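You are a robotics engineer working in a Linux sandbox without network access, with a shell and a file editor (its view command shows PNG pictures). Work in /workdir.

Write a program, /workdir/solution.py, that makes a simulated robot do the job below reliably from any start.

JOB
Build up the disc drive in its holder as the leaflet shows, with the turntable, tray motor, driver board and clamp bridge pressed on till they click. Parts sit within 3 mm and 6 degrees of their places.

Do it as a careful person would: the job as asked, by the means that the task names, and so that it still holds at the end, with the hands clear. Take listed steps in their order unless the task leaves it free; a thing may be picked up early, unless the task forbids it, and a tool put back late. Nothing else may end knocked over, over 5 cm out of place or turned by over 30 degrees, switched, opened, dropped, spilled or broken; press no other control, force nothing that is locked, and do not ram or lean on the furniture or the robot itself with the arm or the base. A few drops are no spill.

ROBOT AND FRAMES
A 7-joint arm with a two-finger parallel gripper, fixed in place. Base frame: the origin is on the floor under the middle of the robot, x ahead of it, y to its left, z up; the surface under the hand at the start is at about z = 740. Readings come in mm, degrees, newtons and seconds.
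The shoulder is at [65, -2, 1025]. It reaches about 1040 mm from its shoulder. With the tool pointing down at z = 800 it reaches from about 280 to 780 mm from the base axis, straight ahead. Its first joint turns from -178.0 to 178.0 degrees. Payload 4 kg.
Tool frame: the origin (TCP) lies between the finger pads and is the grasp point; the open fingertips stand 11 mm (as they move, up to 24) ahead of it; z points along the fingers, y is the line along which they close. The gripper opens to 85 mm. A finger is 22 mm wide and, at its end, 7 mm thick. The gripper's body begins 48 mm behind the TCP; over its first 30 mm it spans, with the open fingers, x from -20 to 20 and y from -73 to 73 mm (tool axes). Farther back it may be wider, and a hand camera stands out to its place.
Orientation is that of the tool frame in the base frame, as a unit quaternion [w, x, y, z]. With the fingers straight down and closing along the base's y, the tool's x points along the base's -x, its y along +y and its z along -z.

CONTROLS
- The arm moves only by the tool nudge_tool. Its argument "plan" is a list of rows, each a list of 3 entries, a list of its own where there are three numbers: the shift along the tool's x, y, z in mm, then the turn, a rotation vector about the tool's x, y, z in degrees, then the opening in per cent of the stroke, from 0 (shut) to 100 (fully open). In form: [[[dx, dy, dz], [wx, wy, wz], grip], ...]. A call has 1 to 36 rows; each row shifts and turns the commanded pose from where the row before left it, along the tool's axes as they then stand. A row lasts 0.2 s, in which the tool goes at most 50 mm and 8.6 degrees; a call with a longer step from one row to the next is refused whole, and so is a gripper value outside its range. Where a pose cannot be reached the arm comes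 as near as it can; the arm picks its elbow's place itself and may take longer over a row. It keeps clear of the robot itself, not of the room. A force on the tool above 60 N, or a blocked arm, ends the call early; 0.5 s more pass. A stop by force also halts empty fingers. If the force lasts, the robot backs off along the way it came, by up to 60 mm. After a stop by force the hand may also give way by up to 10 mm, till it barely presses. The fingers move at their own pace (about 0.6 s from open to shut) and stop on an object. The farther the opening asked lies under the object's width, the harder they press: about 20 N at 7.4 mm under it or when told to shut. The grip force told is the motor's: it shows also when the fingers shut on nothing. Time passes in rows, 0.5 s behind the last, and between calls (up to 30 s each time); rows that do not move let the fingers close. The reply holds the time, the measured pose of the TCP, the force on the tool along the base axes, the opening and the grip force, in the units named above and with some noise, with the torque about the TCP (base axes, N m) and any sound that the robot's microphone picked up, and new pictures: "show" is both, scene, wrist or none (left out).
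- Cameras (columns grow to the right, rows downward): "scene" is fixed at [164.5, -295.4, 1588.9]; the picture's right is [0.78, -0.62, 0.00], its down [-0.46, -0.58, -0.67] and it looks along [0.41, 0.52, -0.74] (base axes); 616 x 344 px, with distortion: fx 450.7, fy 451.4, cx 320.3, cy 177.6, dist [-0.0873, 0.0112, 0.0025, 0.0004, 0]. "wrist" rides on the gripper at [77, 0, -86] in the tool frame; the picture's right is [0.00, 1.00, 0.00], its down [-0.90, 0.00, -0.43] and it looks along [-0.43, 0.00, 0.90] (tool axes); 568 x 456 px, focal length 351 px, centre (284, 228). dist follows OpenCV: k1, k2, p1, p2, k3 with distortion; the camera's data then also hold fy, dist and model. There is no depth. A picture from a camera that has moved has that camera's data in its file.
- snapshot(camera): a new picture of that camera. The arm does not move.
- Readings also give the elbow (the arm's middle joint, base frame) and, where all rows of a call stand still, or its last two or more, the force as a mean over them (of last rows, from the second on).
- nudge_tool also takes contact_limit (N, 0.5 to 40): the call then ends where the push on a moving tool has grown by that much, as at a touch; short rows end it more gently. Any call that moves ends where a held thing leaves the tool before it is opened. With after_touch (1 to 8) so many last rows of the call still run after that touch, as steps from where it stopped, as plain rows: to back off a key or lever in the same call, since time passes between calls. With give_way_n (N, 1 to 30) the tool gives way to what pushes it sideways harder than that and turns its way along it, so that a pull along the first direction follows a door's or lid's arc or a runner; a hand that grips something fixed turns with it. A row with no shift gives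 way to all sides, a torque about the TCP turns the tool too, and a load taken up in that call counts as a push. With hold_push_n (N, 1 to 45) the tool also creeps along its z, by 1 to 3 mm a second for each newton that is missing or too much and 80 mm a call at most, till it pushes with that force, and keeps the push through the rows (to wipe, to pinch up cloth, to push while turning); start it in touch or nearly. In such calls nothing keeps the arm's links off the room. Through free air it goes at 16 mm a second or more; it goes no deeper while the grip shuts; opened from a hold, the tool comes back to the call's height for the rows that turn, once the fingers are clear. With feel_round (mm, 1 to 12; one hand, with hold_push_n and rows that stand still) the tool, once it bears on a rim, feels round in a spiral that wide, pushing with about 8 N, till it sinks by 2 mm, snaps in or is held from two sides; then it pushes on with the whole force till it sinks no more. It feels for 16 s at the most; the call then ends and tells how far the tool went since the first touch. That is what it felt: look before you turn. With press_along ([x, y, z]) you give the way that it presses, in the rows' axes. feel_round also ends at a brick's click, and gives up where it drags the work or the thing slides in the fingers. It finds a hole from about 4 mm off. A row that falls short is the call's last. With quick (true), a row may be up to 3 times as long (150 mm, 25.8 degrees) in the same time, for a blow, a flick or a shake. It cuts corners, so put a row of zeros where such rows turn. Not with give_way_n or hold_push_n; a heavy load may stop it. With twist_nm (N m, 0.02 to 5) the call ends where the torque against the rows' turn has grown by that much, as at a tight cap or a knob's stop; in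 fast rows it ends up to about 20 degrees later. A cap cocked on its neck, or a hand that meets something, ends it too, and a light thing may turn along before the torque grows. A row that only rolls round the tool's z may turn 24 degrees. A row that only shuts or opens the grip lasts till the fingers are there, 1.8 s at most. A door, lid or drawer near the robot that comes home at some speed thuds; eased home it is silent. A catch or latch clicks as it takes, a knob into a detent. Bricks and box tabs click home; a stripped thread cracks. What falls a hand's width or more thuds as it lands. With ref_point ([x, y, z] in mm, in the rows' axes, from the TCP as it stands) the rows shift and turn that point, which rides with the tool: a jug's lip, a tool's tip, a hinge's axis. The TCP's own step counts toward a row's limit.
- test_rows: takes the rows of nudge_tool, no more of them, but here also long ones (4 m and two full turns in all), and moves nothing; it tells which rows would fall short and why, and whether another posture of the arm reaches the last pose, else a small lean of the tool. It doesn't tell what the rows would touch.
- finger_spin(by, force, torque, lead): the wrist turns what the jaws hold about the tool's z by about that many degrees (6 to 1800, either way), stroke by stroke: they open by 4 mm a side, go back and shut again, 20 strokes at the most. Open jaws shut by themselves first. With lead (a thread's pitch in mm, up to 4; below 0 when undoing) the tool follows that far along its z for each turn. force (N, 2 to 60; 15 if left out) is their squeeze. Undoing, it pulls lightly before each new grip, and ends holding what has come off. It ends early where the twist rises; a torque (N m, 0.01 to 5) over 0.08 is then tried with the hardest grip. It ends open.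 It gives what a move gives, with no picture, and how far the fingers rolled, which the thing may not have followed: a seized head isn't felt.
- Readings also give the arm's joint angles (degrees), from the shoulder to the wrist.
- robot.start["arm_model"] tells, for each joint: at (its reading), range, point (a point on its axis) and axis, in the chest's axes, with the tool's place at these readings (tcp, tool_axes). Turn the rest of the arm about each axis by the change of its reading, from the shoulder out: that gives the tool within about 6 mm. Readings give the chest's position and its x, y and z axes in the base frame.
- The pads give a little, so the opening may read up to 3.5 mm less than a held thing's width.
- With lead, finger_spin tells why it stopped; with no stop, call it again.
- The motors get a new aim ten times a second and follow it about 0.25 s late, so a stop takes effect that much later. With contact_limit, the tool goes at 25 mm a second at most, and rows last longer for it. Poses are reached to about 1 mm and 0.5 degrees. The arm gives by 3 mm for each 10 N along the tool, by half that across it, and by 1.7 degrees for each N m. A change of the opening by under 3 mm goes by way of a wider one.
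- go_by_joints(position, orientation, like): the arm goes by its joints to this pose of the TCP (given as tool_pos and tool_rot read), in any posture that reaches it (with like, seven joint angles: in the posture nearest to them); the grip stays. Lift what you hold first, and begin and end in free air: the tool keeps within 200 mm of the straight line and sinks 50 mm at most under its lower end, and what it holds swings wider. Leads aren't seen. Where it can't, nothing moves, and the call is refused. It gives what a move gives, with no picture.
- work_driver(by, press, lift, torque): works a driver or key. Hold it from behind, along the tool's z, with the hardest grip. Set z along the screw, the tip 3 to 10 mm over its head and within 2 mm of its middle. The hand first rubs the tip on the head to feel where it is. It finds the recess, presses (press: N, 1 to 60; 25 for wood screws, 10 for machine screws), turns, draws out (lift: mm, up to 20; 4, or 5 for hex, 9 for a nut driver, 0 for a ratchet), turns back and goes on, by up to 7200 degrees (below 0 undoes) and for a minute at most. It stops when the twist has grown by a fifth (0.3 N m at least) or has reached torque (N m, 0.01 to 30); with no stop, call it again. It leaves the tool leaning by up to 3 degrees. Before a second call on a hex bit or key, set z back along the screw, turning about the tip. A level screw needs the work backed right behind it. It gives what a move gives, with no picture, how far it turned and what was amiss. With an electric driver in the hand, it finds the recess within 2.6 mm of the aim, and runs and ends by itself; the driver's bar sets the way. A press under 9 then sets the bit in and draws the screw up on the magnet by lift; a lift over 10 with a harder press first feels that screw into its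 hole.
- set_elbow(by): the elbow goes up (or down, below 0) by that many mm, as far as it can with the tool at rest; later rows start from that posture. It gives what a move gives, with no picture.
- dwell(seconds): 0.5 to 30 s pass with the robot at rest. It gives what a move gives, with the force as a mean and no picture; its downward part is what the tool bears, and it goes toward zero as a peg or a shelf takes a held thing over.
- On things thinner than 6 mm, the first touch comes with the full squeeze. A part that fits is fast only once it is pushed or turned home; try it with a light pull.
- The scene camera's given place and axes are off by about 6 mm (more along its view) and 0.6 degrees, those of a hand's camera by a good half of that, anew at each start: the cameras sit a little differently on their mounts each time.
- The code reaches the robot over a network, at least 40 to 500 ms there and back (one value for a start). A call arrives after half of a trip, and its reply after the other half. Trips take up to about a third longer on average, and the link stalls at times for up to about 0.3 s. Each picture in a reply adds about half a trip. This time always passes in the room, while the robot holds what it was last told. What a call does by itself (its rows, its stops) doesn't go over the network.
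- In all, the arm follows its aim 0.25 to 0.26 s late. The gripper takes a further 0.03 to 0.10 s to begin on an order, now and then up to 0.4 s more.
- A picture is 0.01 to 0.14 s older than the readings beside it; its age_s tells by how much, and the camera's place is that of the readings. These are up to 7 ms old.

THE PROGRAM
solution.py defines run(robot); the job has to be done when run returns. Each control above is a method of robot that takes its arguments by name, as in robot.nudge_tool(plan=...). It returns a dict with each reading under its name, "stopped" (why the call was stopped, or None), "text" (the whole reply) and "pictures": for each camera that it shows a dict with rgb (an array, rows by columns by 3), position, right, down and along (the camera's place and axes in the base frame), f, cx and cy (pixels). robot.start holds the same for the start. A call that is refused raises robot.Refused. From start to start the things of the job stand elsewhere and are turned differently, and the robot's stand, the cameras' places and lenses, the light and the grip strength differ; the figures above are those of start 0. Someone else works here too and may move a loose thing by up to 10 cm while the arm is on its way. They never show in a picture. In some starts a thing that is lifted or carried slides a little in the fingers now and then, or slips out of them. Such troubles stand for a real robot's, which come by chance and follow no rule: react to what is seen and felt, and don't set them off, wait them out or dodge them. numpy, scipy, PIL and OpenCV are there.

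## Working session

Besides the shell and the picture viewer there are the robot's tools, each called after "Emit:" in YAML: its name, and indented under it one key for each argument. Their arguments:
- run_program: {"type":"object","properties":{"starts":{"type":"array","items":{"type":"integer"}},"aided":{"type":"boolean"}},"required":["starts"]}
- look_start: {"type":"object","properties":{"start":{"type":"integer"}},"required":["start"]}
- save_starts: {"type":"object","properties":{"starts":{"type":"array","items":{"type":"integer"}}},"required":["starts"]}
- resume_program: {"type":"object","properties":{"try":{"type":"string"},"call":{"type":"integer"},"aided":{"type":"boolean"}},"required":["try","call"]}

Start 0 reads:
time: 0.0
tool_pos: [217.3, 405.2, 1086.2]
tool_rot: [0.0, 0.0, 1.0, 0.0]
force: [0.6, -0.6, -0.3]
moment: [0.02, -0.02, 0.0]
finger_gap: 85.0
finger_force: 0.1
joint angles: [69.4, 16.8, 1.2, 79.0, -0.4, 84.2, 111.8]
elbow: [105.1, 110.9, 1428.2]
chest position: [-0.0, 0.2, 1024.8]
chest axes: [[1.0, 0.0004, 0.0], [-0.0004, 1.0, 0.0], [0.0, 0.0, 1.0]]
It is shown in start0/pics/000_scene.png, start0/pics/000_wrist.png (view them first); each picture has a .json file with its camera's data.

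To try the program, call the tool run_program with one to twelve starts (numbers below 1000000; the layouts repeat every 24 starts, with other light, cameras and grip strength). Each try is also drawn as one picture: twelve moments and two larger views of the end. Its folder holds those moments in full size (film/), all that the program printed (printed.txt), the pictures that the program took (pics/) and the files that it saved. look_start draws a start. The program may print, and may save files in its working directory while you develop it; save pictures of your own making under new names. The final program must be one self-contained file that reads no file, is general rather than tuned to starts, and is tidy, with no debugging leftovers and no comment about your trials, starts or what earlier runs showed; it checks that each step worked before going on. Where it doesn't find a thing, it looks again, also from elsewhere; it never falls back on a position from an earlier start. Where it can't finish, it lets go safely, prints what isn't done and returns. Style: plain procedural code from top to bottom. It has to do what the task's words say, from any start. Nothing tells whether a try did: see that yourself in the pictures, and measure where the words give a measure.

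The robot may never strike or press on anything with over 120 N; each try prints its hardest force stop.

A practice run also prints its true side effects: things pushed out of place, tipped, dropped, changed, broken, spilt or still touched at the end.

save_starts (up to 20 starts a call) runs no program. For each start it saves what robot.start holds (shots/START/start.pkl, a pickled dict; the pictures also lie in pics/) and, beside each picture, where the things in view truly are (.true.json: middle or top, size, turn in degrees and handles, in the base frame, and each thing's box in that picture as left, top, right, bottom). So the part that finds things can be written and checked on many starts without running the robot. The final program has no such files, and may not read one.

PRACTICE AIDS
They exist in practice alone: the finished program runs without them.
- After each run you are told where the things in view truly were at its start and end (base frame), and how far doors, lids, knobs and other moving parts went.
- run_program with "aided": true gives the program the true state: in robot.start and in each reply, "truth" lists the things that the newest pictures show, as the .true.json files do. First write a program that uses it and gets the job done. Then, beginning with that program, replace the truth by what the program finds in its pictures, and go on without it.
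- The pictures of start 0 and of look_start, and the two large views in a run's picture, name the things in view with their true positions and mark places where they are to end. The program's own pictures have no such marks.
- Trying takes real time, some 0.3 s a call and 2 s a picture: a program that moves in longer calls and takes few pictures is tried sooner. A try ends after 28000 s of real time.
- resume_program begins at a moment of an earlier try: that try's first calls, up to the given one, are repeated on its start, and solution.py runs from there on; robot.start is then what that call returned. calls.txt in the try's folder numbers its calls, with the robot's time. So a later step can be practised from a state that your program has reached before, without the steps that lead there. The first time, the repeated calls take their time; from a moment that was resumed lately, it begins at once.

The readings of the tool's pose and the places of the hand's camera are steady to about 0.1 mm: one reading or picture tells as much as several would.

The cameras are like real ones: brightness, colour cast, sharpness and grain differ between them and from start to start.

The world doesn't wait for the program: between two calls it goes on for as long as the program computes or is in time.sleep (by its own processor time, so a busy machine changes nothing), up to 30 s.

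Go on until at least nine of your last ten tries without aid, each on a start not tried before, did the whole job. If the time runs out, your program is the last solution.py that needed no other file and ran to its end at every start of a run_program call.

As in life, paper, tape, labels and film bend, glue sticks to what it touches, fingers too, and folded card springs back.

```bash
cd /workdir; ls -laR . | head -50; cat start0/pics/*.json; nproc; free -g; python3 -c "import cv2, scipy, numpy; print(cv2.__version__, scipy.__version__, numpy.__version__)"
```

```text
.:
total 16
drwxr-xr-x  4 agent agent 4096 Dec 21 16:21 .
drwxr-xr-x 22 root  root  4096 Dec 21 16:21 ..
drwxr-xr-x  2 agent agent 4096 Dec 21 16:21 pics
drwxr-xr-x  3 agent agent 4096 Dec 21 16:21 start0

./pics:
total 8
drwxr-xr-x 2 agent agent 4096 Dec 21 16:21 .
drwxr-xr-x 4 agent agent 4096 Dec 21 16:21 ..

./start0:
total 12
drwxr-xr-x 3 agent agent 4096 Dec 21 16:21 .
drwxr-xr-x 4 agent agent 4096 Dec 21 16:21 ..
drwxr-xr-x 2 agent agent 4096 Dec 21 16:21 pics

./start0/pics:
total 596
drwxr-xr-x 2 agent agent   4096 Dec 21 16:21 .
drwxr-xr-x 3 agent agent   4096 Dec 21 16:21 ..
-rw-r--r-- 1 agent agent    275 Jan  1  1970 000_scene.json
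-rw-r--r-- 1 agent agent 302816 Jan  1  1970 000_scene.png
-rw-r--r-- 1 agent agent    192 Jan  1  1970 000_wrist.json
-rw-r--r-- 1 agent agent 288987 Jan  1  1970 000_wrist.png
{"position": [164.5, -295.4, 1588.9], "right": [0.7848, -0.6197, 0.0], "down": [-0.4612, -0.5841, -0.6679], "along": [0.4139, 0.5242, -0.7443], "f": 450.7, "cx": 320.3, "cy": 177.6, "fy": 451.4, "dist": [-0.0873, 0.0112, 0.0025, 0.0004, 0], "model": "radial", "age_s": 0.089}{"position": [141.2, 404.6, 1172.2], "right": [-0.001, 1.0, -0.0003], "down": [0.9036, 0.001, 0.4284], "along": [0.4284, 0.0001, -0.9036], "f": 350.9, "cx": 284.0, "cy": 228.0, "age_s": 0.089}2
               total        used        free      shared  buff/cache   available
Mem:               3           0           3           0           0           3
Swap:              0           0           0
4.12.0 1.16.1 2.3.5
```

View /workdir/start0/pics/000_scene.png

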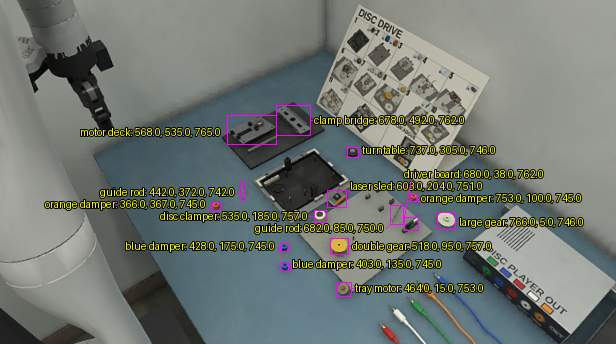

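View /workdir/start0/pics/000_wrist.png

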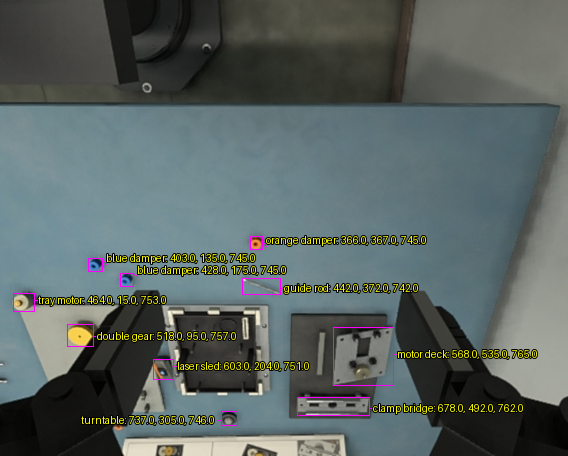

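Emit:
save_starts:
  starts: [0,1,2,3,4,5,6,7,8,9,10,11,12,13,14,15,16,17,18,19]

```text
shots/0: start.pkl, pics/000_scene.true.json, pics/000_wrist.true.json
shots/1: start.pkl, pics/000_scene.true.json, pics/000_wrist.true.json
shots/2: start.pkl, pics/000_scene.true.json, pics/000_wrist.true.json
shots/3: start.pkl, pics/000_scene.true.json, pics/000_wrist.true.json
shots/4: start.pkl, pics/000_scene.true.json, pics/000_wrist.true.json
shots/5: start.pkl, pics/000_scene.true.json, pics/000_wrist.true.json
shots/6: start.pkl, pics/000_scene.true.json, pics/000_wrist.true.json
shots/7: start.pkl, pics/000_scene.true.json, pics/000_wrist.true.json
shots/8: start.pkl, pics/000_scene.true.json, pics/000_wrist.true.json
shots/9: start.pkl, pics/000_scene.true.json, pics/000_wrist.true.json
shots/10: start.pkl, pics/000_scene.true.json, pics/000_wrist.true.json
shots/11: start.pkl, pics/000_scene.true.json, pics/000_wrist.true.json
shots/12: start.pkl, pics/000_scene.true.json, pics/000_wrist.true.json
shots/13: start.pkl, pics/000_scene.true.json, pics/000_wrist.true.json
shots/14: start.pkl, pics/000_scene.true.json, pics/000_wrist.true.json
shots/15: start.pkl, pics/000_scene.true.json, pics/000_wrist.true.json
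shots/16: start.pkl, pics/000_scene.true.json, pics/000_wrist.true.json
shots/17: start.pkl, pics/000_scene.true.json, pics/000_wrist.true.json
shots/18: start.pkl, pics/000_scene.true.json, pics/000_wrist.true.json
shots/19: start.pkl, pics/000_scene.true.json, pics/000_wrist.true.json
```

Emit:
look_start:
  start: 1

```text
time: 0.0
tool_pos: [446.4, 309.5, 1051.9]
tool_rot: [0.0, 0.0, 1.0, 0.0]
force: [0.2, 0.2, 0.3]
moment: [-0.02, 0.0, 0.0]
finger_gap: 85.1
finger_force: 0.1
joint angles: [36.8, 26.0, -2.9, 71.7, 1.3, 82.3, 140.4]
elbow: [209.5, 104.8, 1404.4]
chest position: [0.1, -0.0, 1024.8]
chest axes: [[1.0, 0.0004, 0.0], [-0.0004, 1.0, 0.0], [0.0, 0.0, 1.0]]
pictures: runs/002_start1/pics/000_scene.png, runs/002_start1/pics/000_wrist.png
```

View /workdir/runs/002_start1/pics/000_scene.png

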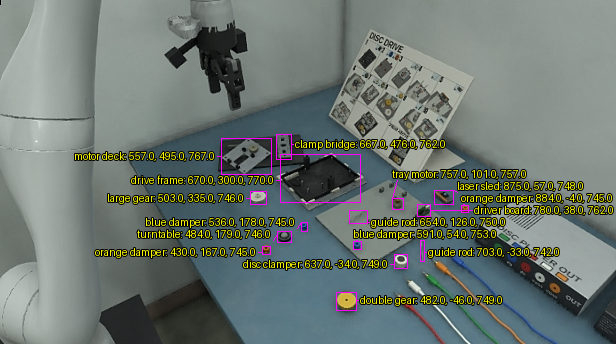

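View /workdir/runs/002_start1/pics/000_wrist.png

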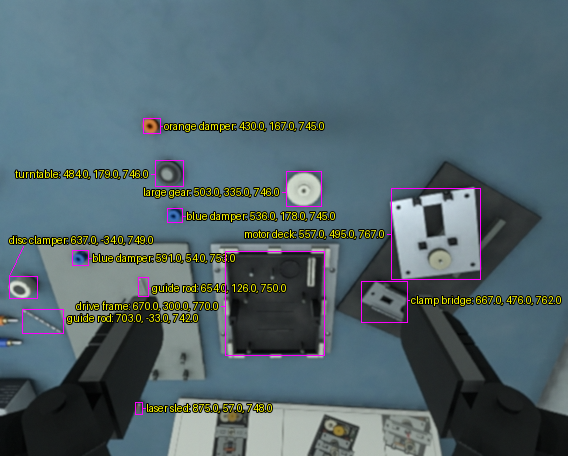

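```bash
cd /workdir; ls -R shots/0; cat shots/0/pics/000_scene.true.json; python3 -c "
import pickle
d=pickle.load(open('shots/0/start.pkl','rb'))
for k,v in d.items():
    if k!='pictures': print(k,':',v)
print({k:{a:(b if a!='rgb' else b.shape) for a,b in v.items()} for k,v in d['pictures'].items()})
"
```

```text
shots/0:
pics
start.pkl

shots/0/pics:
000_scene.json
000_scene.png
000_scene.true.json
000_wrist.json
000_wrist.png
000_wrist.true.json
{"time_s": 0.0, "things": [{"name": "orange damper", "centre": [366.0, 367.0, 745.0], "size": [15.0, 14.0, 11.0], "yaw": -132.0, "tilt": 0, "foot_top_z": [740.0, 751.0], "box": [212, 202, 220, 210]}, {"name": "orange damper", "centre": [753.0, 100.0, 745.0], "size": [15.0, 14.0, 11.0], "yaw": 79.0, "tilt": 0, "foot_top_z": [740.0, 751.0], "box": [410, 194, 417, 201]}, {"name": "blue damper", "centre": [428.0, 175.0, 745.0], "size": [15.0, 14.0, 11.0], "yaw": 175.0, "tilt": 0, "foot_top_z": [740.0, 751.0], "box": [281, 243, 288, 251]}, {"name": "blue damper", "centre": [403.0, 135.0, 745.0], "size": [15.0, 14.0, 11.0], "yaw": 7.0, "tilt": 0, "foot_top_z": [740.0, 751.0], "box": [281, 262, 288, 271]}, {"name": "motor deck", "centre": [568.0, 535.0, 765.0], "size": [92.0, 104.0, 19.0], "yaw": 90.0, "tilt": 13, "foot_top_z": [746.0, 784.0], "box": [227, 115, 276, 144]}, {"name": "guide rod", "centre": [442.0, 372.0, 742.0], "size": [4.0, 60.0, 4.0], "yaw": -25.0, "tilt": 0, "foot_top_z": [740.0, 744.0], "box": [241, 181, 244, 200]}, {"name": "guide rod", "centre": [682.0, 85.0, 750.0], "size": [4.0, 60.0, 4.0], "yaw": -68.0, "tilt": 0, "foot_top_z": [748.0, 752.0], "box": [390, 205, 403, 224]}, {"name": "laser sled", "centre": [603.0, 204.0, 751.0], "size": [46.0, 22.0, 15.0], "yaw": -169.0, "tilt": 15, "foot_top_z": [739.0, 763.0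], "box": [327, 190, 346, 207]}, {"name": "large gear", "centre": [766.0, 5.0, 746.0], "size": [39.0, 37.0, 12.0], "yaw": -49.0, "tilt": 0, "foot_top_z": [740.0, 752.0], "box": [437, 212, 455, 229]}, {"name": "double gear", "centre": [518.0, 95.0, 757.0], "size": [35.0, 33.0, 19.0], "yaw": 18.0, "tilt": 0, "foot_top_z": [748.0, 767.0], "box": [330, 238, 348, 254]}, {"name": "disc clamper", "centre": [535.0, 185.0, 757.0], "size": [26.0, 26.0, 19.0], "yaw": 103.0, "tilt": 0, "foot_top_z": [748.0, 767.0], "box": [314, 210, 326, 222]}, {"name": "turntable", "centre": [737.0, 305.0, 746.0], "size": [30.0, 29.0, 12.0], "yaw": 114.0, "tilt": 0, "foot_top_z": [740.0, 751.0], "box": [347, 147, 358, 157]}, {"name": "tray motor", "centre": [464.0, 15.0, 753.0], "size": [24.0, 24.0, 19.0], "yaw": 93.0, "tilt": 26, "foot_top_z": [739.0, 767.0], "box": [337, 282, 351, 296]}, {"name": "driver board", "centre": [680.0, 38.0, 762.0], "size": [6.0, 36.0, 28.0], "yaw": -90.0, "tilt": 1, "foot_top_z": [748.0, 776.0], "box": [404, 217, 418, 230]}, {"name": "clamp bridge", "centre": [678.0, 492.0, 762.0], "size": [122.0, 34.0, 9.0], "yaw": -90.0, "tilt": 0, "foot_top_z": [758.0, 767.0], "box": [276, 105, 310, 135]}]}stopped : None
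text : time: 0.0
tool_pos: [217.3, 405.2, 1086.2]
tool_rot: [0.0, 0.0, 1.0, 0.0]
force: [0.6, -0.6, -0.3]
moment: [0.02, -0.02, 0.0]
finger_gap: 85.0
finger_force: 0.1
joint angles: [69.4, 16.8, 1.2, 79.0, -0.4, 84.2, 111.8]
elbow: [105.1, 110.9, 1428.2]
chest position: [-0.0, 0.2, 1024.8]
chest axes: [[1.0, 0.0004, 0.0], [-0.0004, 1.0, 0.0], [0.0, 0.0, 1.0]]
time : 0.0
tool_pos : [217.3, 405.2, 1086.2]
tool_rot : [0.0, 0.0, 1.0, 0.0]
force : [0.6, -0.6, -0.3]
moment : [0.02, -0.02, 0.0]
finger_gap : 85.0
finger_force : 0.1
joint angles : [69.4, 16.8, 1.2, 79.0, -0.4, 84.2, 111.8]
elbow : [105.1, 110.9, 1428.2]
chest position : [-0.0, 0.2, 1024.8]
chest axes : [[1.0, 0.0004, 0.0], [-0.0004, 1.0, 0.0], [0.0, 0.0, 1.0]]
arm_model : {'at': [69.43, 16.79, 1.22, 79.03, -0.36, 84.16, 111.8], 'range': [[-175.0, 175.0], [-126.0, 126.0], [-175.0, 175.0], [2.0, 145.0], [-175.0, 175.0], [-117.0, 117.0], [-175.0, 175.0]], 'point': [[60.0, 0.0, -128.4], [65.0, -1.9, 0.0], [92.4, 52.8, 201.4], [107.8, 112.0, 402.8], [178.8, 306.9, 381.6], [217.7, 404.9, 370.9], [217.6, 405.0, 203.5]], 'axis': [[0.0, 0.0, 1.0], [-0.9363, 0.3513, 0.0], [-0.1015, -0.2704, -0.9574], [-0.9289, 0.3704, -0.0062], [-0.3691, -0.9239, 0.1013], [-0.9286, 0.371, 0.0002], [-0.0001, -0.0006, 1.0]], 'slides': [False, False, False, False, False, False, False], 'tcp': [217.6, 405.1, 61.4], 'tool_axes': [[-1.0, -0.0003, -0.0001], [-0.0003, 1.0, 0.0006], [0.0001, 0.0006, -1.0]]}
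{'scene': {'position': array([ 164.5, -295.4, 1588.9]), 'right': array([ 0.7848, -0.6197,  0.    ]), 'down': array([-0.4612, -0.5841, -0.6679]), 'along': array([ 0.4139,  0.5242, -0.7443]), 'f': 450.7, 'cx': 320.3, 'cy': 177.6, 'fy': 451.4, 'dist': array([-0.0873,  0.0112,  0.0025,  0.0004,  0.    ]), 'model': 'radial', 'age_s': 0.089, 'rgb': (344, 616, 3)}, 'wrist': {'position': array([ 141.2,  404.6, 1172.2]), 'right': array([-1.e-03,  1.e+00, -3.e-04]), 'down': array([0.9036, 0.001 , 0.4284]), 'along': array([ 4.284e-01,  1.000e-04, -9.036e-01]), 'f': 350.9, 'cx': 284.0, 'cy': 228.0, 'age_s': 0.089, 'rgb': (456, 568, 3)}}
```

```bash
cd /workdir; cat > lib.py <<'EOF'
import numpy as np
from scipy.spatial.transform import Rotation as Rot
import cv2
def quat_R(q): return Rot.from_quat([q[1],q[2],q[3],q[0]]).as_matrix()
def Rz(d): return Rot.from_euler('z',d,degrees=True).as_matrix()
def Ry(d): return Rot.from_euler('y',d,degrees=True).as_matrix()
def Rx(d): return Rot.from_euler('x',d,degrees=True).as_matrix()
DOWN=np.diag([-1.,1,-1])
class A: pass
def init(robot):
    A.robot=robot; A.p=np.array(robot.start['tool_pos'],float); A.R=quat_R(robot.start['tool_rot']); A.g=100; A.last=robot.start
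def rows_to(p0,R0,p,R,g,step=45,turn=8):
    rv=Rot.from_matrix(R0.T@R).as_rotvec(degrees=True)
    n=int(max(1,np.ceil(np.linalg.norm(p-p0)/step),np.ceil(np.linalg.norm(rv)/turn)))
    rows=[];Rc=R0
    for i in range(n):
        rows.append([list(map(float,Rc.T@((p-p0)/n))),list(map(float,rv/n)),float(g)])
        Rc=Rc@Rot.from_rotvec(rv/n,degrees=True).as_matrix()
    return rows
def move(p,R=None,g=None,show=None,step=45,**kw):
    p=np.array(p,float); R=A.R if R is None else R; g=A.g if g is None else g
    rows=rows_to(A.p,A.R,p,R,g,step)
    while rows:
        k=dict(kw)
        if len(rows)<=36 and show: k['show']=show
        r=A.robot.nudge_tool(plan=rows[:36],**k); rows=rows[36:]
        if r['stopped']: print('stopped',r['stopped']); break
    A.p,A.R,A.g,A.last=p,R,g,r
    return r
CAMP=np.array([77,0,-86.]); CAMA=np.array([-0.4284,0,0.9036])
def look(target,dist,yaw=0,pitch=0,g=None):
    R=Rz(yaw)@Ry(-pitch)@DOWN
    p=np.array(target,float)-R@(CAMA*dist+CAMP)
    r=move(p,R,g=g,show='wrist')
    print('look',np.round(target),dist,yaw,pitch,'err',np.round(np.array(r['tool_pos'])-p,1))
    return r
EOF
cat > mk.sh <<'EOF'
#!/bin/bash
cat lib.py "$@" > solution.py
EOF
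chmod +x mk.sh
cat > e1.py <<'EOF'
def run(robot):
    init(robot)
    print(robot.start.get('truth'))
    r=look([600,300,740],400,0,-25)
    print(r['text']); print(r.get('truth'))
    look([840,310,850],330,0,30)
    look([840,310,850],230,0,30)
    for y in (220,310,400):
        for z in (900,810):
            look([850+(z-850)*0.4,y,z],150,0,35)
    look([600,310,760],300,0,0)
    look([600,310,760],170,0,-25)
    look([600,310,760],170,0,0)
    look([600,310,760],170,90,0)
    look([600,310,760],170,-90,0)
EOF
./mk.sh e1.py
```

```text
(no output)
```

Emit:
run_program:
  starts: [0]
  aided: true

```text
start 0: the program ran to its end; ended at 27 s after 14 calls; force stops 0; side effects: none; picture: runs/003_start0/film.png
truly, at the start (base frame, mm): orange damper middle [366.0, 367.0, 745.0], turned -132.0 degrees; orange damper middle [753.0, 100.0, 745.0], turned 79.0 degrees; blue damper middle [428.0, 175.0, 745.0], turned 175.0 degrees; blue damper middle [403.0, 135.0, 745.0], turned 7.0 degrees; motor deck middle [568.0, 535.0, 765.0], turned 90.0 degrees; guide rod middle [442.0, 372.0, 742.0], turned -25.0 degrees; guide rod middle [682.0, 85.0, 750.0], turned -68.0 degrees; laser sled middle [603.0, 204.0, 751.0], turned -169.0 degrees; large gear middle [766.0, 5.0, 746.0], turned -49.0 degrees; double gear middle [518.0, 95.0, 757.0], turned 18.0 degrees; disc clamper middle [535.0, 185.0, 757.0], turned 103.0 degrees; turntable middle [737.0, 305.0, 746.0], turned 114.0 degrees; tray motor middle [464.0, 15.0, 753.0], turned 93.0 degrees; driver board middle [680.0, 38.0, 762.0], turned -90.0 degrees; clamp bridge middle [678.0, 492.0, 762.0], turned -90.0 degrees
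truly, at the end (base frame, mm): orange damper middle [366.0, 367.0, 745.0], turned -132.0 degrees; orange damper middle [753.0, 100.0, 745.0], turned 79.0 degrees; blue damper middle [428.0, 175.0, 745.0], turned 175.0 degrees; blue damper middle [403.0, 135.0, 745.0], turned 7.0 degrees; motor deck middle [568.0, 535.0, 765.0], turned 90.0 degrees; guide rod middle [442.0, 372.0, 742.0], turned -25.0 degrees; guide rod middle [682.0, 85.0, 750.0], turned -68.0 degrees; laser sled middle [603.0, 204.0, 751.0], turned -169.0 degrees; large gear middle [766.0, 5.0, 746.0], turned -49.0 degrees; double gear middle [518.0, 95.0, 757.0], turned 18.0 degrees; disc clamper middle [535.0, 185.0, 757.0], turned 103.0 degrees; tray motor middle [464.0, 15.0, 753.0], turned 93.0 degrees; driver board middle [680.0, 38.0, 762.0], turned -90.0 degrees; clamp bridge middle [678.0, 492.0, 762.0], turned -90.0 degrees; drive frame middle [570.0, 300.0, 770.0], turned -90.0 degrees; parts board middle [613.0, 492.0, 749.0], turned -90.0 degrees
re': [403.0, 135.0, 745.0], 'size': [15.0, 14.0, 11.0], 'yaw': 7.0, 'tilt': 0, 'foot_top_z': [740.0, 751.0]}, {'name': 'motor deck', 'centre': [568.0, 535.0, 765.0], 'size': [92.0, 104.0, 19.0], 'yaw': 90.0, 'tilt': 13, 'foot_top_z': [746.0, 784.0]}, {'name': 'guide rod', 'centre': [442.0, 372.0, 742.0], 'size': [4.0, 60.0, 4.0], 'yaw': -25.0, 'tilt': 0, 'foot_top_z': [740.0, 744.0]}, {'name': 'guide rod', 'centre': [682.0, 85.0, 750.0], 'size': [4.0, 60.0, 4.0], 'yaw': -68.0, 'tilt': 0, 'foot_top_z': [748.0, 752.0]}, {'name': 'laser sled', 'centre': [603.0, 204.0, 751.0], 'size': [46.0, 22.0, 15.0], 'yaw': -169.0, 'tilt': 15, 'foot_top_z': [739.0, 763.0]}, {'name': 'large gear', 'centre': [766.0, 5.0, 746.0], 'size': [39.0, 37.0, 12.0], 'yaw':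 -49.0, 'tilt': 0, 'foot_top_z': [740.0, 752.0]}, {'name': 'double gear', 'centre': [518.0, 95.0, 757.0], 'size': [35.0, 33.0, 19.0], 'yaw': 18.0, 'tilt': 0, 'foot_top_z': [748.0, 767.0]}, {'name': 'disc clamper', 'centre': [535.0, 185.0, 757.0], 'size': [26.0, 26.0, 19.0], 'yaw': 103.0, 'tilt': 0, 'foot_top_z': [748.0, 767.0]}, {'name': 'turntable', 'centre': [737.0, 305.0, 746.0], 'size': [30.0, 29.0, 12.0], 'yaw': 114.0, 'tilt': 0, 'foot_top_z': [740.0, 751.0]}, {'name': 'tray motor', 'centre': [464.0, 15.0, 753.0], 'size': [24.0, 24.0, 19.0], 'yaw': 93.0, 'tilt': 26, 'foot_top_z': [739.0, 767.0]}, {'name': 'driver board', 'centre': [680.0, 38.0, 762.0], 'size': [6.0, 36.0, 28.0], 'yaw': -90.0, 'tilt': 1, 'foot_top_z': [748.0, 776.0]}, {'name': 'clamp bridge', 'centre': [678.0, 492.0, 762.0], 'size': [122.0, 34.0, 9.0], 'yaw': -90.0, 'tilt': 0, 'foot_top_z': [758.0, 767.0]}, {'name': 'drive frame', 'centre': [570.0, 300.0, 770.0], 'size': [124.0, 168.0, 50.0], 'yaw': -90.0, 'tilt': 0, 'foot_top_z': [745.0, 795.0]}]
look [840 310 850] 330 0 30 err [-106.9   27.3   21. ]
look [840 310 850] 230 0 30 err [-100.7   28.2   30.9]
look [870. 220. 900.] 150 0 35 err [-101.7   26.8   42.1]
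look [834. 220. 810.] 150 0 35 err [-89.9  29.   39.5]
look [870. 310. 900.] 150 0 35 err [-101.9   27.9   42.1]
look [834. 310. 810.] 150 0 35 err [-89.6  28.3  38.5]
look [870. 400. 900.] 150 0 35 err [-102.3   28.    40.9]
look [834. 400. 810.] 150 0 35 err [-91.   28.9  39.1]
look [600 310 760] 300 0 0 err [-100.5   26.8    7.2]
look [600 310 760] 170 0 -25 err [-83.9  28.4  17. ]
look [600 310 760] 170 0 0 err [-85.   27.6  14.5]
look [600 310 760] 170 90 0 err [-84.5  26.7  12.9]
look [600 310 760] 170 -90 0 err [-85.8  27.4  13.6]
```

```bash
cd /workdir; ls runs/003_start0 runs/003_start0/pics; cat runs/003_start0/calls.txt | cut -c1-300; cut -c1-400 runs/003_start0/printed.txt | head -30
```

```text
runs/003_start0:
calls.txt
film
film.png
pics
printed.txt
solution.py

runs/003_start0/pics:
000_scene.json
000_scene.png
000_wrist.json
000_wrist.png
001_wrist.json
001_wrist.png
002_wrist.json
002_wrist.png
003_wrist.json
003_wrist.png
005_wrist.json
005_wrist.png
006_wrist.json
006_wrist.png
007_wrist.json
007_wrist.png
008_wrist.json
008_wrist.png
009_wrist.json
009_wrist.png
011_wrist.json
011_wrist.png
012_wrist.json
012_wrist.png
013_wrist.json
013_wrist.png
014_wrist.json
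014_wrist.png
016_wrist.json
016_wrist.png
017_wrist.json
017_wrist.png
1 2.8 s nudge_tool
2 4.8 s nudge_tool
3 6.0 s nudge_tool
4 7.3 s nudge_tool
5 8.6 s nudge_tool
6 9.8 s nudge_tool
7 10.9 s nudge_tool
8 12.2 s nudge_tool
9 13.3 s nudge_tool
10 15.5 s nudge_tool
11 17.0 s nudge_tool
12 18.4 s nudge_tool
13 22.0 s nudge_tool
14 27.3 s nudge_tool
[{'name': 'orange damper', 'centre': [366.0, 367.0, 745.0], 'size': [15.0, 14.0, 11.0], 'yaw': -132.0, 'tilt': 0, 'foot_top_z': [740.0, 751.0]}, {'name': 'orange damper', 'centre': [753.0, 100.0, 745.0], 'size': [15.0, 14.0, 11.0], 'yaw': 79.0, 'tilt': 0, 'foot_top_z': [740.0, 751.0]}, {'name': 'blue damper', 'centre': [428.0, 175.0, 745.0], 'size': [15.0, 14.0, 11.0], 'yaw': 175.0, 'tilt': 0, 'fo
look [600 300 740] 400 0 -25 err [-109.3   27.7   16. ]
time: 2.8
tool_pos: [521.6, 327.7, 1045.5]
tool_rot: [-0.157, -0.001, 0.988, -0.001]
force: [-0.3, 0.4, 0.1]
moment: [-0.01, 0.02, 0.01]
finger_gap: 85.0
finger_force: 0.1
joint angles: [29.1, 54.1, -6.5, 23.7, -5.1, 117.5, 144.7]
elbow: [362.0, 159.5, 1273.7]
out of reach, approached as far as the arm can: row 8 (row 8: joint 6 at its end (1 is at the shoulder); short by 28.0 mm and 2.0 degrees)
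joints allow a turn about the tool's z of: [320.0, -30.0]
chest position: [-0.0, 0.2, 1024.8]
chest axes: [[1.0, 0.0, 0.0], [0.0, 1.0, 0.0], [0.0, 0.0, 1.0]]
[{'name': 'orange damper', 'centre': [366.0, 367.0, 745.0], 'size': [15.0, 14.0, 11.0], 'yaw': -132.0, 'tilt': 0, 'foot_top_z': [740.0, 751.0]}, {'name': 'orange damper', 'centre': [753.0, 100.0, 745.0], 'size': [15.0, 14.0, 11.0], 'yaw': 79.0, 'tilt': 0, 'foot_top_z': [740.0, 751.0]}, {'name': 'blue damper', 'centre': [428.0, 175.0, 745.0], 'size': [15.0, 14.0, 11.0], 'yaw': 175.0, 'tilt': 0, 'fo
look [840 310 850] 330 0 30 err [-106.9   27.3   21. ]
look [840 310 850] 230 0 30 err [-100.7   28.2   30.9]
look [870. 220. 900.] 150 0 35 err [-101.7   26.8   42.1]
look [834. 220. 810.] 150 0 35 err [-89.9  29.   39.5]
look [870. 310. 900.] 150 0 35 err [-101.9   27.9   42.1]
look [834. 310. 810.] 150 0 35 err [-89.6  28.3  38.5]
look [870. 400. 900.] 150 0 35 err [-102.3   28.    40.9]
look [834. 400. 810.] 150 0 35 err [-91.   28.9  39.1]
look [600 310 760] 300 0 0 err [-100.5   26.8    7.2]
look [600 310 760] 170 0 -25 err [-83.9  28.4  17. ]
look [600 310 760] 170 0 0 err [-85.   27.6  14.5]
look [600 310 760] 170 90 0 err [-84.5  26.7  12.9]
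look [600 310 760] 170 -90 0 err [-85.8  27.4  13.6]
```

View /workdir/runs/003_start0/film.png

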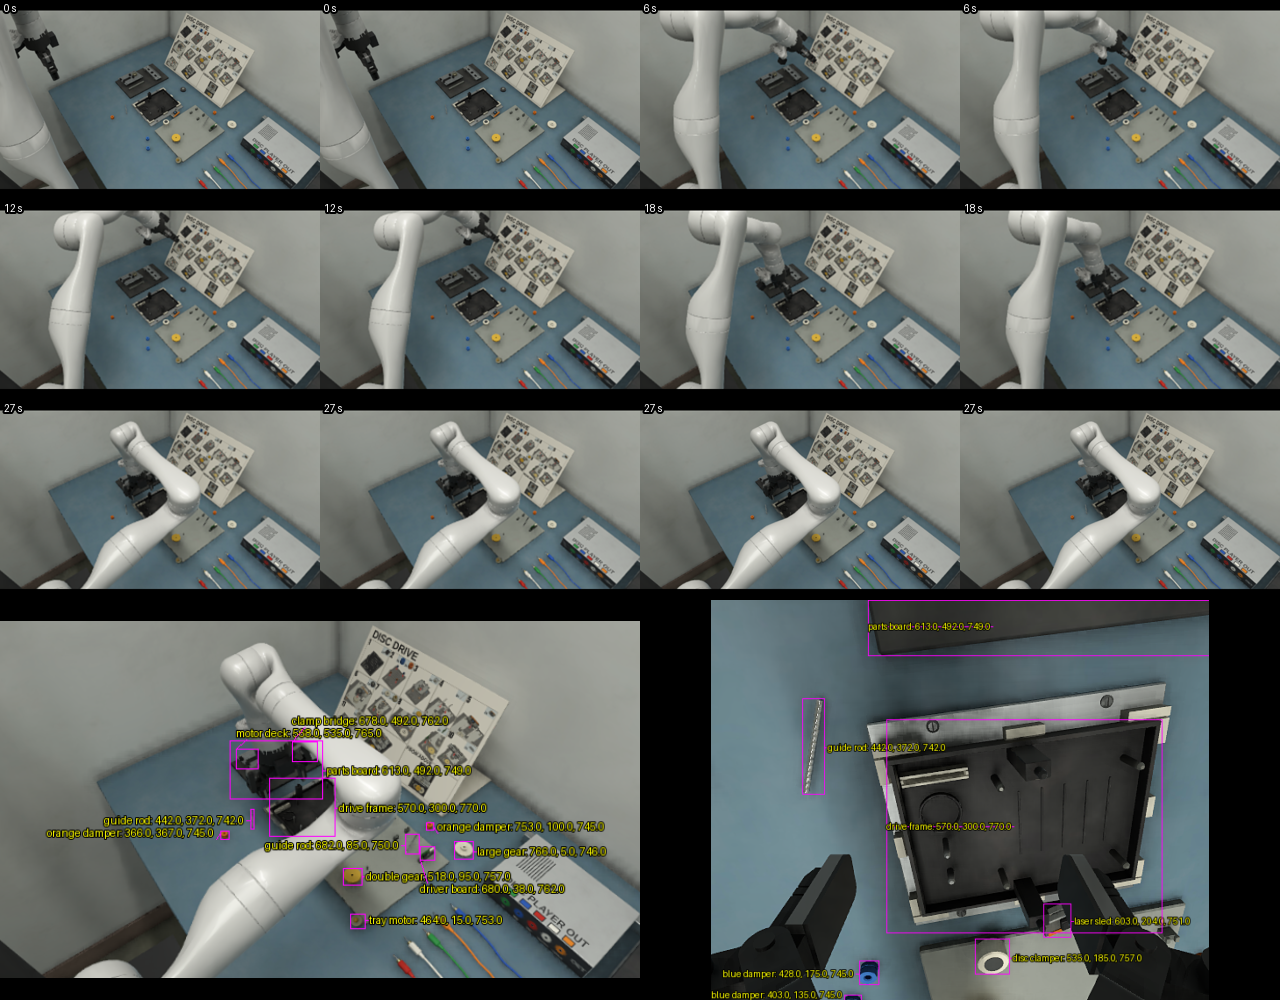

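View /workdir/runs/003_start0/pics/003_wrist.png

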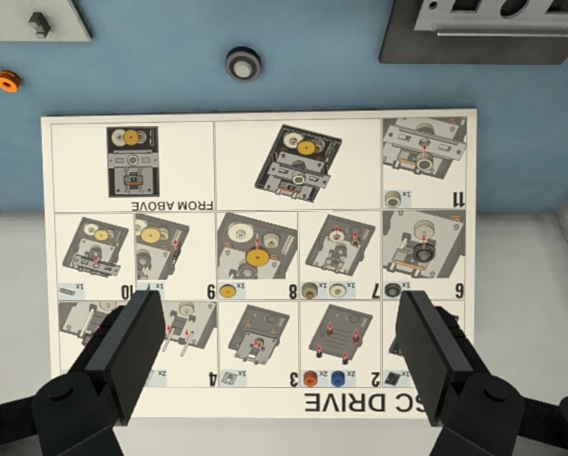

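View /workdir/runs/003_start0/pics/007_wrist.png

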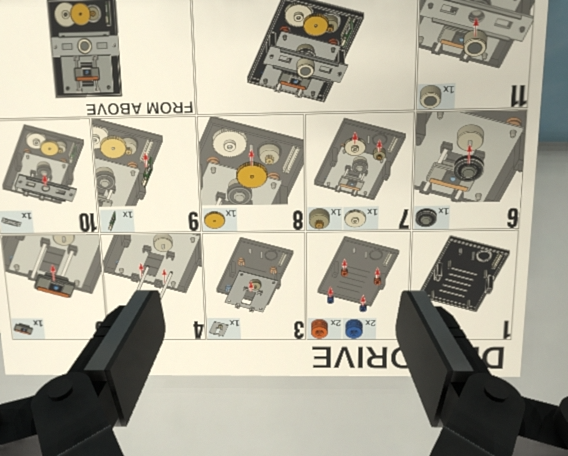

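```bash
cd /workdir; cat > tl.py <<'EOF'
import numpy as np, json, cv2, pickle
def load(path):
    c=json.load(open(path.replace('.png','.json')))
    c={k:(np.array(v,float) if isinstance(v,list) else v) for k,v in c.items()}
    c['rgb']=cv2.imread(path)[:,:,::-1].copy()
    return c
def ray(c,u,v):
    d=c['right']*(u-c['cx'])/c['f']+c['down']*(v-c['cy'])/c['f']+c['along']
    return d/np.linalg.norm(d)
def tri(obs):
    A=np.zeros((3,3));b=np.zeros(3)
    for c,u,v in obs:
        d=ray(c,u,v);M=np.eye(3)-np.outer(d,d);A+=M;b+=M@c['position']
    return np.linalg.solve(A,b)
def onz(c,u,v,z):
    d=ray(c,u,v);return c['position']+d*(z-c['position'][2])/d[2]
def proj(c,P):
    Q=np.asarray(P,float)-c['position']
    z=Q@c['along']
    return np.stack([c['cx']+c['f']*(Q@c['right'])/z,c['cy']+c['f']*(Q@c['down'])/z],-1)
def save(path,rgb,s=1):
    if s!=1: rgb=cv2.resize(rgb,None,fx=s,fy=s,interpolation=cv2.INTER_CUBIC)
    cv2.imwrite(path,rgb[:,:,::-1] if rgb.ndim==3 else rgb)
def grid(ims,n):
    h=max(i.shape[0] for i in ims);w=max(i.shape[1] for i in ims)
    out=np.zeros((h*((len(ims)+n-1)//n),w*n,3),np.uint8)
    for k,i in enumerate(ims):
        if i.ndim==2: i=np.dstack([i]*3)
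        out[(k//n)*h:(k//n)*h+i.shape[0],(k%n)*w:(k%n)*w+i.shape[1]]=i
    return out
EOF
python3 -c "
from tl import *
a=load('runs/003_start0/pics/003_wrist.png');b=load('runs/003_start0/pics/007_wrist.png')
P=[]
for p,q in [((382,209),(416,110)),((215,211),(197,114)),((218,300),(203,233)),((382,299),(412,230)),((299,300),(306,231)),((134,212),(92,118))]:
    P.append(tri([(a,*p),(b,*q)]));print(P[-1])
P=np.array(P);u,s,vt=np.linalg.svd(P-P.mean(0));print(vt[2],P.mean(0))
n=vt[2];o=P.mean(0)
for p in [(51,124),(467,117),(62,388),(465,386),(41,116),(477,109),(50,418)]:
    d=ray(a,*p);print(p,a['position']+d*((o-a['position'])@n)/(d@n))
"
```

```text
[834.23596865 431.47707359 826.38194601]
[841.63647446 271.58464063 823.98099114]
[898.21687558 271.06874153 895.98471074]
[878.26837286 432.67699102 901.13934674]
[878.41994138 352.96667276 902.06277942]
[852.56220507 187.23524891 818.57043575]
[ 0.84283343  0.09005122 -0.53058702] [863.889973   324.50156141 861.3533683 ]
(51, 124) [811.33471389 102.76753119 740.23704206]
(467, 117) [781.39395988 504.09956991 760.7904524 ]
(62, 388) [959.01010982 100.67351854 974.46288748]
(465, 386) [915.65471095 511.80119906 975.3697529 ]
(41, 116) [807.79414309  92.45593477 732.86278827]
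(477, 109) [777.07101055 512.47871165 755.34558819]
(50, 418) [ 978.53796623   85.20695268 1002.85775317]
```

```bash
cd /workdir; python3 - <<'EOF'
s=open('lib.py').read()
s=s.replace("    A.p,A.R,A.g,A.last=p,R,g,r\n","    A.p,A.R,A.g,A.last=p,R,g,r\n    if 'out of reach' in r['text'] or r['stopped']:\n        print('SHORT',[l for l in r['text'].split('\\n') if 'reach' in l]); A.p=np.array(r['tool_pos'],float); A.R=quat_R(r['tool_rot'])\n")
open('lib.py','w').write(s)
EOF
cat > e2.py <<'EOF'
def run(robot):
    init(robot)
    move([560,300,1000])
    look([840,310,850],260,0,33)
    for z,ys in ((935,(470,390,310,230,150)),(862,(150,230,310,390,470)),(790,(470,350,190))):
        for y in ys:
            look([778+(z-745)*0.6,y,z],140,0,33)
    move([600,300,950],DOWN)
    look([570,300,755],230,0,-10)
    look([570,300,755],170,0,0)
    look([530,300,755],150,0,0)
    look([610,300,755],160,0,0)
    look([570,300,755],180,90,0)
    look([570,300,755],180,-90,0)
    look([570,300,755],200,-90,25)
    move([568,535,900],DOWN)
    look([568,535,765],160,0,0)
    look([568,535,765],160,90,0)
    look([568,535,765],160,0,25)
    look([678,492,762],160,0,0)
    look([678,492,762],160,90,0)
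    look([678,492,762],160,0,30)
    move([600,200,900],DOWN)
    for t in ([603,204,751],[535,185,757],[518,95,757],[464,15,753],[680,38,762],[766,5,746],[753,100,745],[737,305,746]):
        look(t,145,0,0)
        look(t,150,0,30)
        move(A.p+[0,0,50])
EOF
./mk.sh e2.py
```

```text
(no output)
```

Emit:
run_program:
  starts: [0]

```text
start 0: the program ran to its end; ended at 101 s after 55 calls; force stops 0; side effects: none; picture: runs/004_start0/film.png
truly, at the start (base frame, mm): orange damper middle [366.0, 367.0, 745.0], turned -132.0 degrees; orange damper middle [753.0, 100.0, 745.0], turned 79.0 degrees; blue damper middle [428.0, 175.0, 745.0], turned 175.0 degrees; blue damper middle [403.0, 135.0, 745.0], turned 7.0 degrees; motor deck middle [568.0, 535.0, 765.0], turned 90.0 degrees; guide rod middle [442.0, 372.0, 742.0], turned -25.0 degrees; guide rod middle [682.0, 85.0, 750.0], turned -68.0 degrees; laser sled middle [603.0, 204.0, 751.0], turned -169.0 degrees; large gear middle [766.0, 5.0, 746.0], turned -49.0 degrees; double gear middle [518.0, 95.0, 757.0], turned 18.0 degrees; disc clamper middle [535.0, 185.0, 757.0], turned 103.0 degrees; turntable middle [737.0, 305.0, 746.0], turned 114.0 degrees; tray motor middle [464.0, 15.0, 753.0], turned 93.0 degrees; driver board middle [680.0, 38.0, 762.0], turned -90.0 degrees; clamp bridge middle [678.0, 492.0, 762.0], turned -90.0 degrees
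truly, at the end (base frame, mm): orange damper middle [366.0, 367.0, 745.0], turned -132.0 degrees; orange damper middle [753.0, 100.0, 745.0], turned 79.0 degrees; motor deck middle [568.0, 535.0, 765.0], turned 90.0 degrees; guide rod middle [442.0, 372.0, 742.0], turned -25.0 degrees; guide rod middle [682.0, 85.0, 750.0], turned -68.0 degrees; large gear middle [766.0, 5.0, 746.0], turned -49.0 degrees; double gear middle [518.0, 95.0, 757.0], turned 18.0 degrees; turntable middle [737.0, 305.0, 746.0], turned 114.0 degrees; tray motor middle [464.0, 15.0, 753.0], turned 93.0 degrees; driver board middle [680.0, 38.0, 762.0], turned -90.0 degrees; clamp bridge middle [678.0, 492.0, 762.0], turned -90.0 degrees; disc drive leaflet middle [884.0, 314.0, 873.0], turned -88.0 degrees; drive frame middle [570.0, 300.0, 770.0], turned -90.0 degrees; parts board middle [613.0, 492.0, 749.0], turned -90.0 degrees; parts board middle [595.0, 95.0, 751.0], turned -90.0 degrees; blue plug middle [639.0, -98.0, 746.0], turned 90.0 degrees
rr [ 0.3  0.8 -0.3]
look [570 300 755] 230 0 -10 err [ 0.  -1.7 -0.8]
look [570 300 755] 170 0 0 err [ 0.3 -1.7 -0.1]
look [530 300 755] 150 0 0 err [-0.4 -1.5  1.2]
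look [610 300 755] 160 0 0 err [-0.4 -0.5  0.2]
SHORT ['out of reach, approached as far as the arm can: row 10 (row 10: joint 7 at its end (1 is at the shoulder); short by 4.0 mm and 8.0 degrees)']
look [570 300 755] 180 90 0 err [13.8 -1.7 -5.3]
look [570 300 755] 180 -90 0 err [-0.9 -0.4  0.9]
look [570 300 755] 200 -90 25 err [ 1.2 -1.1  1.8]
SHORT ['out of reach, approached as far as the arm can: row 11 (row 11: joint 4 at its end (1 is at the shoulder); short by 18.0 mm and 8.0 degrees)']
SHORT ['out of reach, approached as far as the arm can: row 1 (row 1: joint 4 at its end (1 is at the shoulder); short by 13.0 mm and 3.0 degrees)']
look [568 535 765] 160 0 0 err [ -7.4 -24.1  44.1]
SHORT ['out of reach, approached as far as the arm can: row 8 (row 8: joint 3, 4, 5, 7 at its end (1 is at the shoulder); short by 5.0 mm and 8.0 degrees)']
look [568 535 765] 160 90 0 err [ -1.2 -15.3  19.4]
look [568 535 765] 160 0 25 err [ 0.2  0.1 -0.2]
SHORT ['out of reach, approached as far as the arm can: row 3 (row 3: joint 4 at its end (1 is at the shoulder); short by 19.0 mm and 3.0 degrees)']
look [678 492 762] 160 0 0 err [-51.6  15.5   0.4]
SHORT ['out of reach, approached as far as the arm can: row 2 (row 2: joint 4 at its end (1 is at the shoulder); short by 3.0 mm and 4.0 degrees)']
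look [678 492 762] 160 90 0 err [-39.5   4.5   0.1]
look [678 492 762] 160 0 30 err [ 0.7 -1.1  0. ]
look [603 204 751] 145 0 0 err [ 0.   0.3 -0.1]
look [603 204 751] 150 0 30 err [-0.4 -0.4  0.4]
look [535 185 757] 145 0 0 err [-0.8  0.8  0.3]
look [535 185 757] 150 0 30 err [-0.1 -0.8  0. ]
look [518  95 757] 145 0 0 err [-0.4 -1.   0.6]
look [518  95 757] 150 0 30 err [-0.3 -0.5  0.4]
look [464  15 753] 145 0 0 err [-1.  -0.5 -0.1]
look [464  15 753] 150 0 30 err [-0.7 -0.2  1.3]
look [680  38 762] 145 0 0 err [-0.8  0.1 -0.1]
look [680  38 762] 150 0 30 err [-0.4 -0.6  1.1]
look [766   5 746] 145 0 0 err [-1.2 -0.4  1.6]
look [766   5 746] 150 0 30 err [-0.7  0.6  0.6]
look [753 100 745] 145 0 0 err [-2.  -0.1  0.8]
look [753 100 745] 150 0 30 err [-0.3 -0.5  1.4]
SHORT ['out of reach, approached as far as the arm can: row 5 (row 5: joint 4 at its end (1 is at the shoulder); short by 21.0 mm and 3.0 degrees)']
look [737 305 746] 145 0 0 err [ -2.  -21.    5.9]
look [737 305 746] 150 0 30 err [-0.7  0.   0.3]
```

```bash
cd /workdir; mkdir -p v; ls runs/004_start0/pics/*wrist.png | wc -l; python3 -c "
from tl import *
import glob
fs=sorted(glob.glob('runs/004_start0/pics/*wrist.png'))
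print([f[-13:-10] for f in fs])
ims=[load(f)['rgb'][::-1,::-1] for f in fs[1:15]]
save('v/a.png',ims[0],2)
save('v/b.png',grid([i[110:456,110:460] for i in ims[1:6]],3),1.7)
save('v/c.png',grid([i[110:456,110:460] for i in ims[6:11]],3),1.7)
save('v/d.png',grid([i[110:456,60:510] for i in ims[11:14]],2),1.7)
"
```

```text
44
['000', '002', '003', '005', '006', '007', '008', '010', '011', '012', '013', '015', '016', '017', '019', '021', '023', '024', '025', '026', '028', '029', '032', '033', '035', '036', '037', '039', '041', '042', '045', '046', '049', '050', '052', '054', '056', '057', '060', '061', '064', '065', '068', '069']
```

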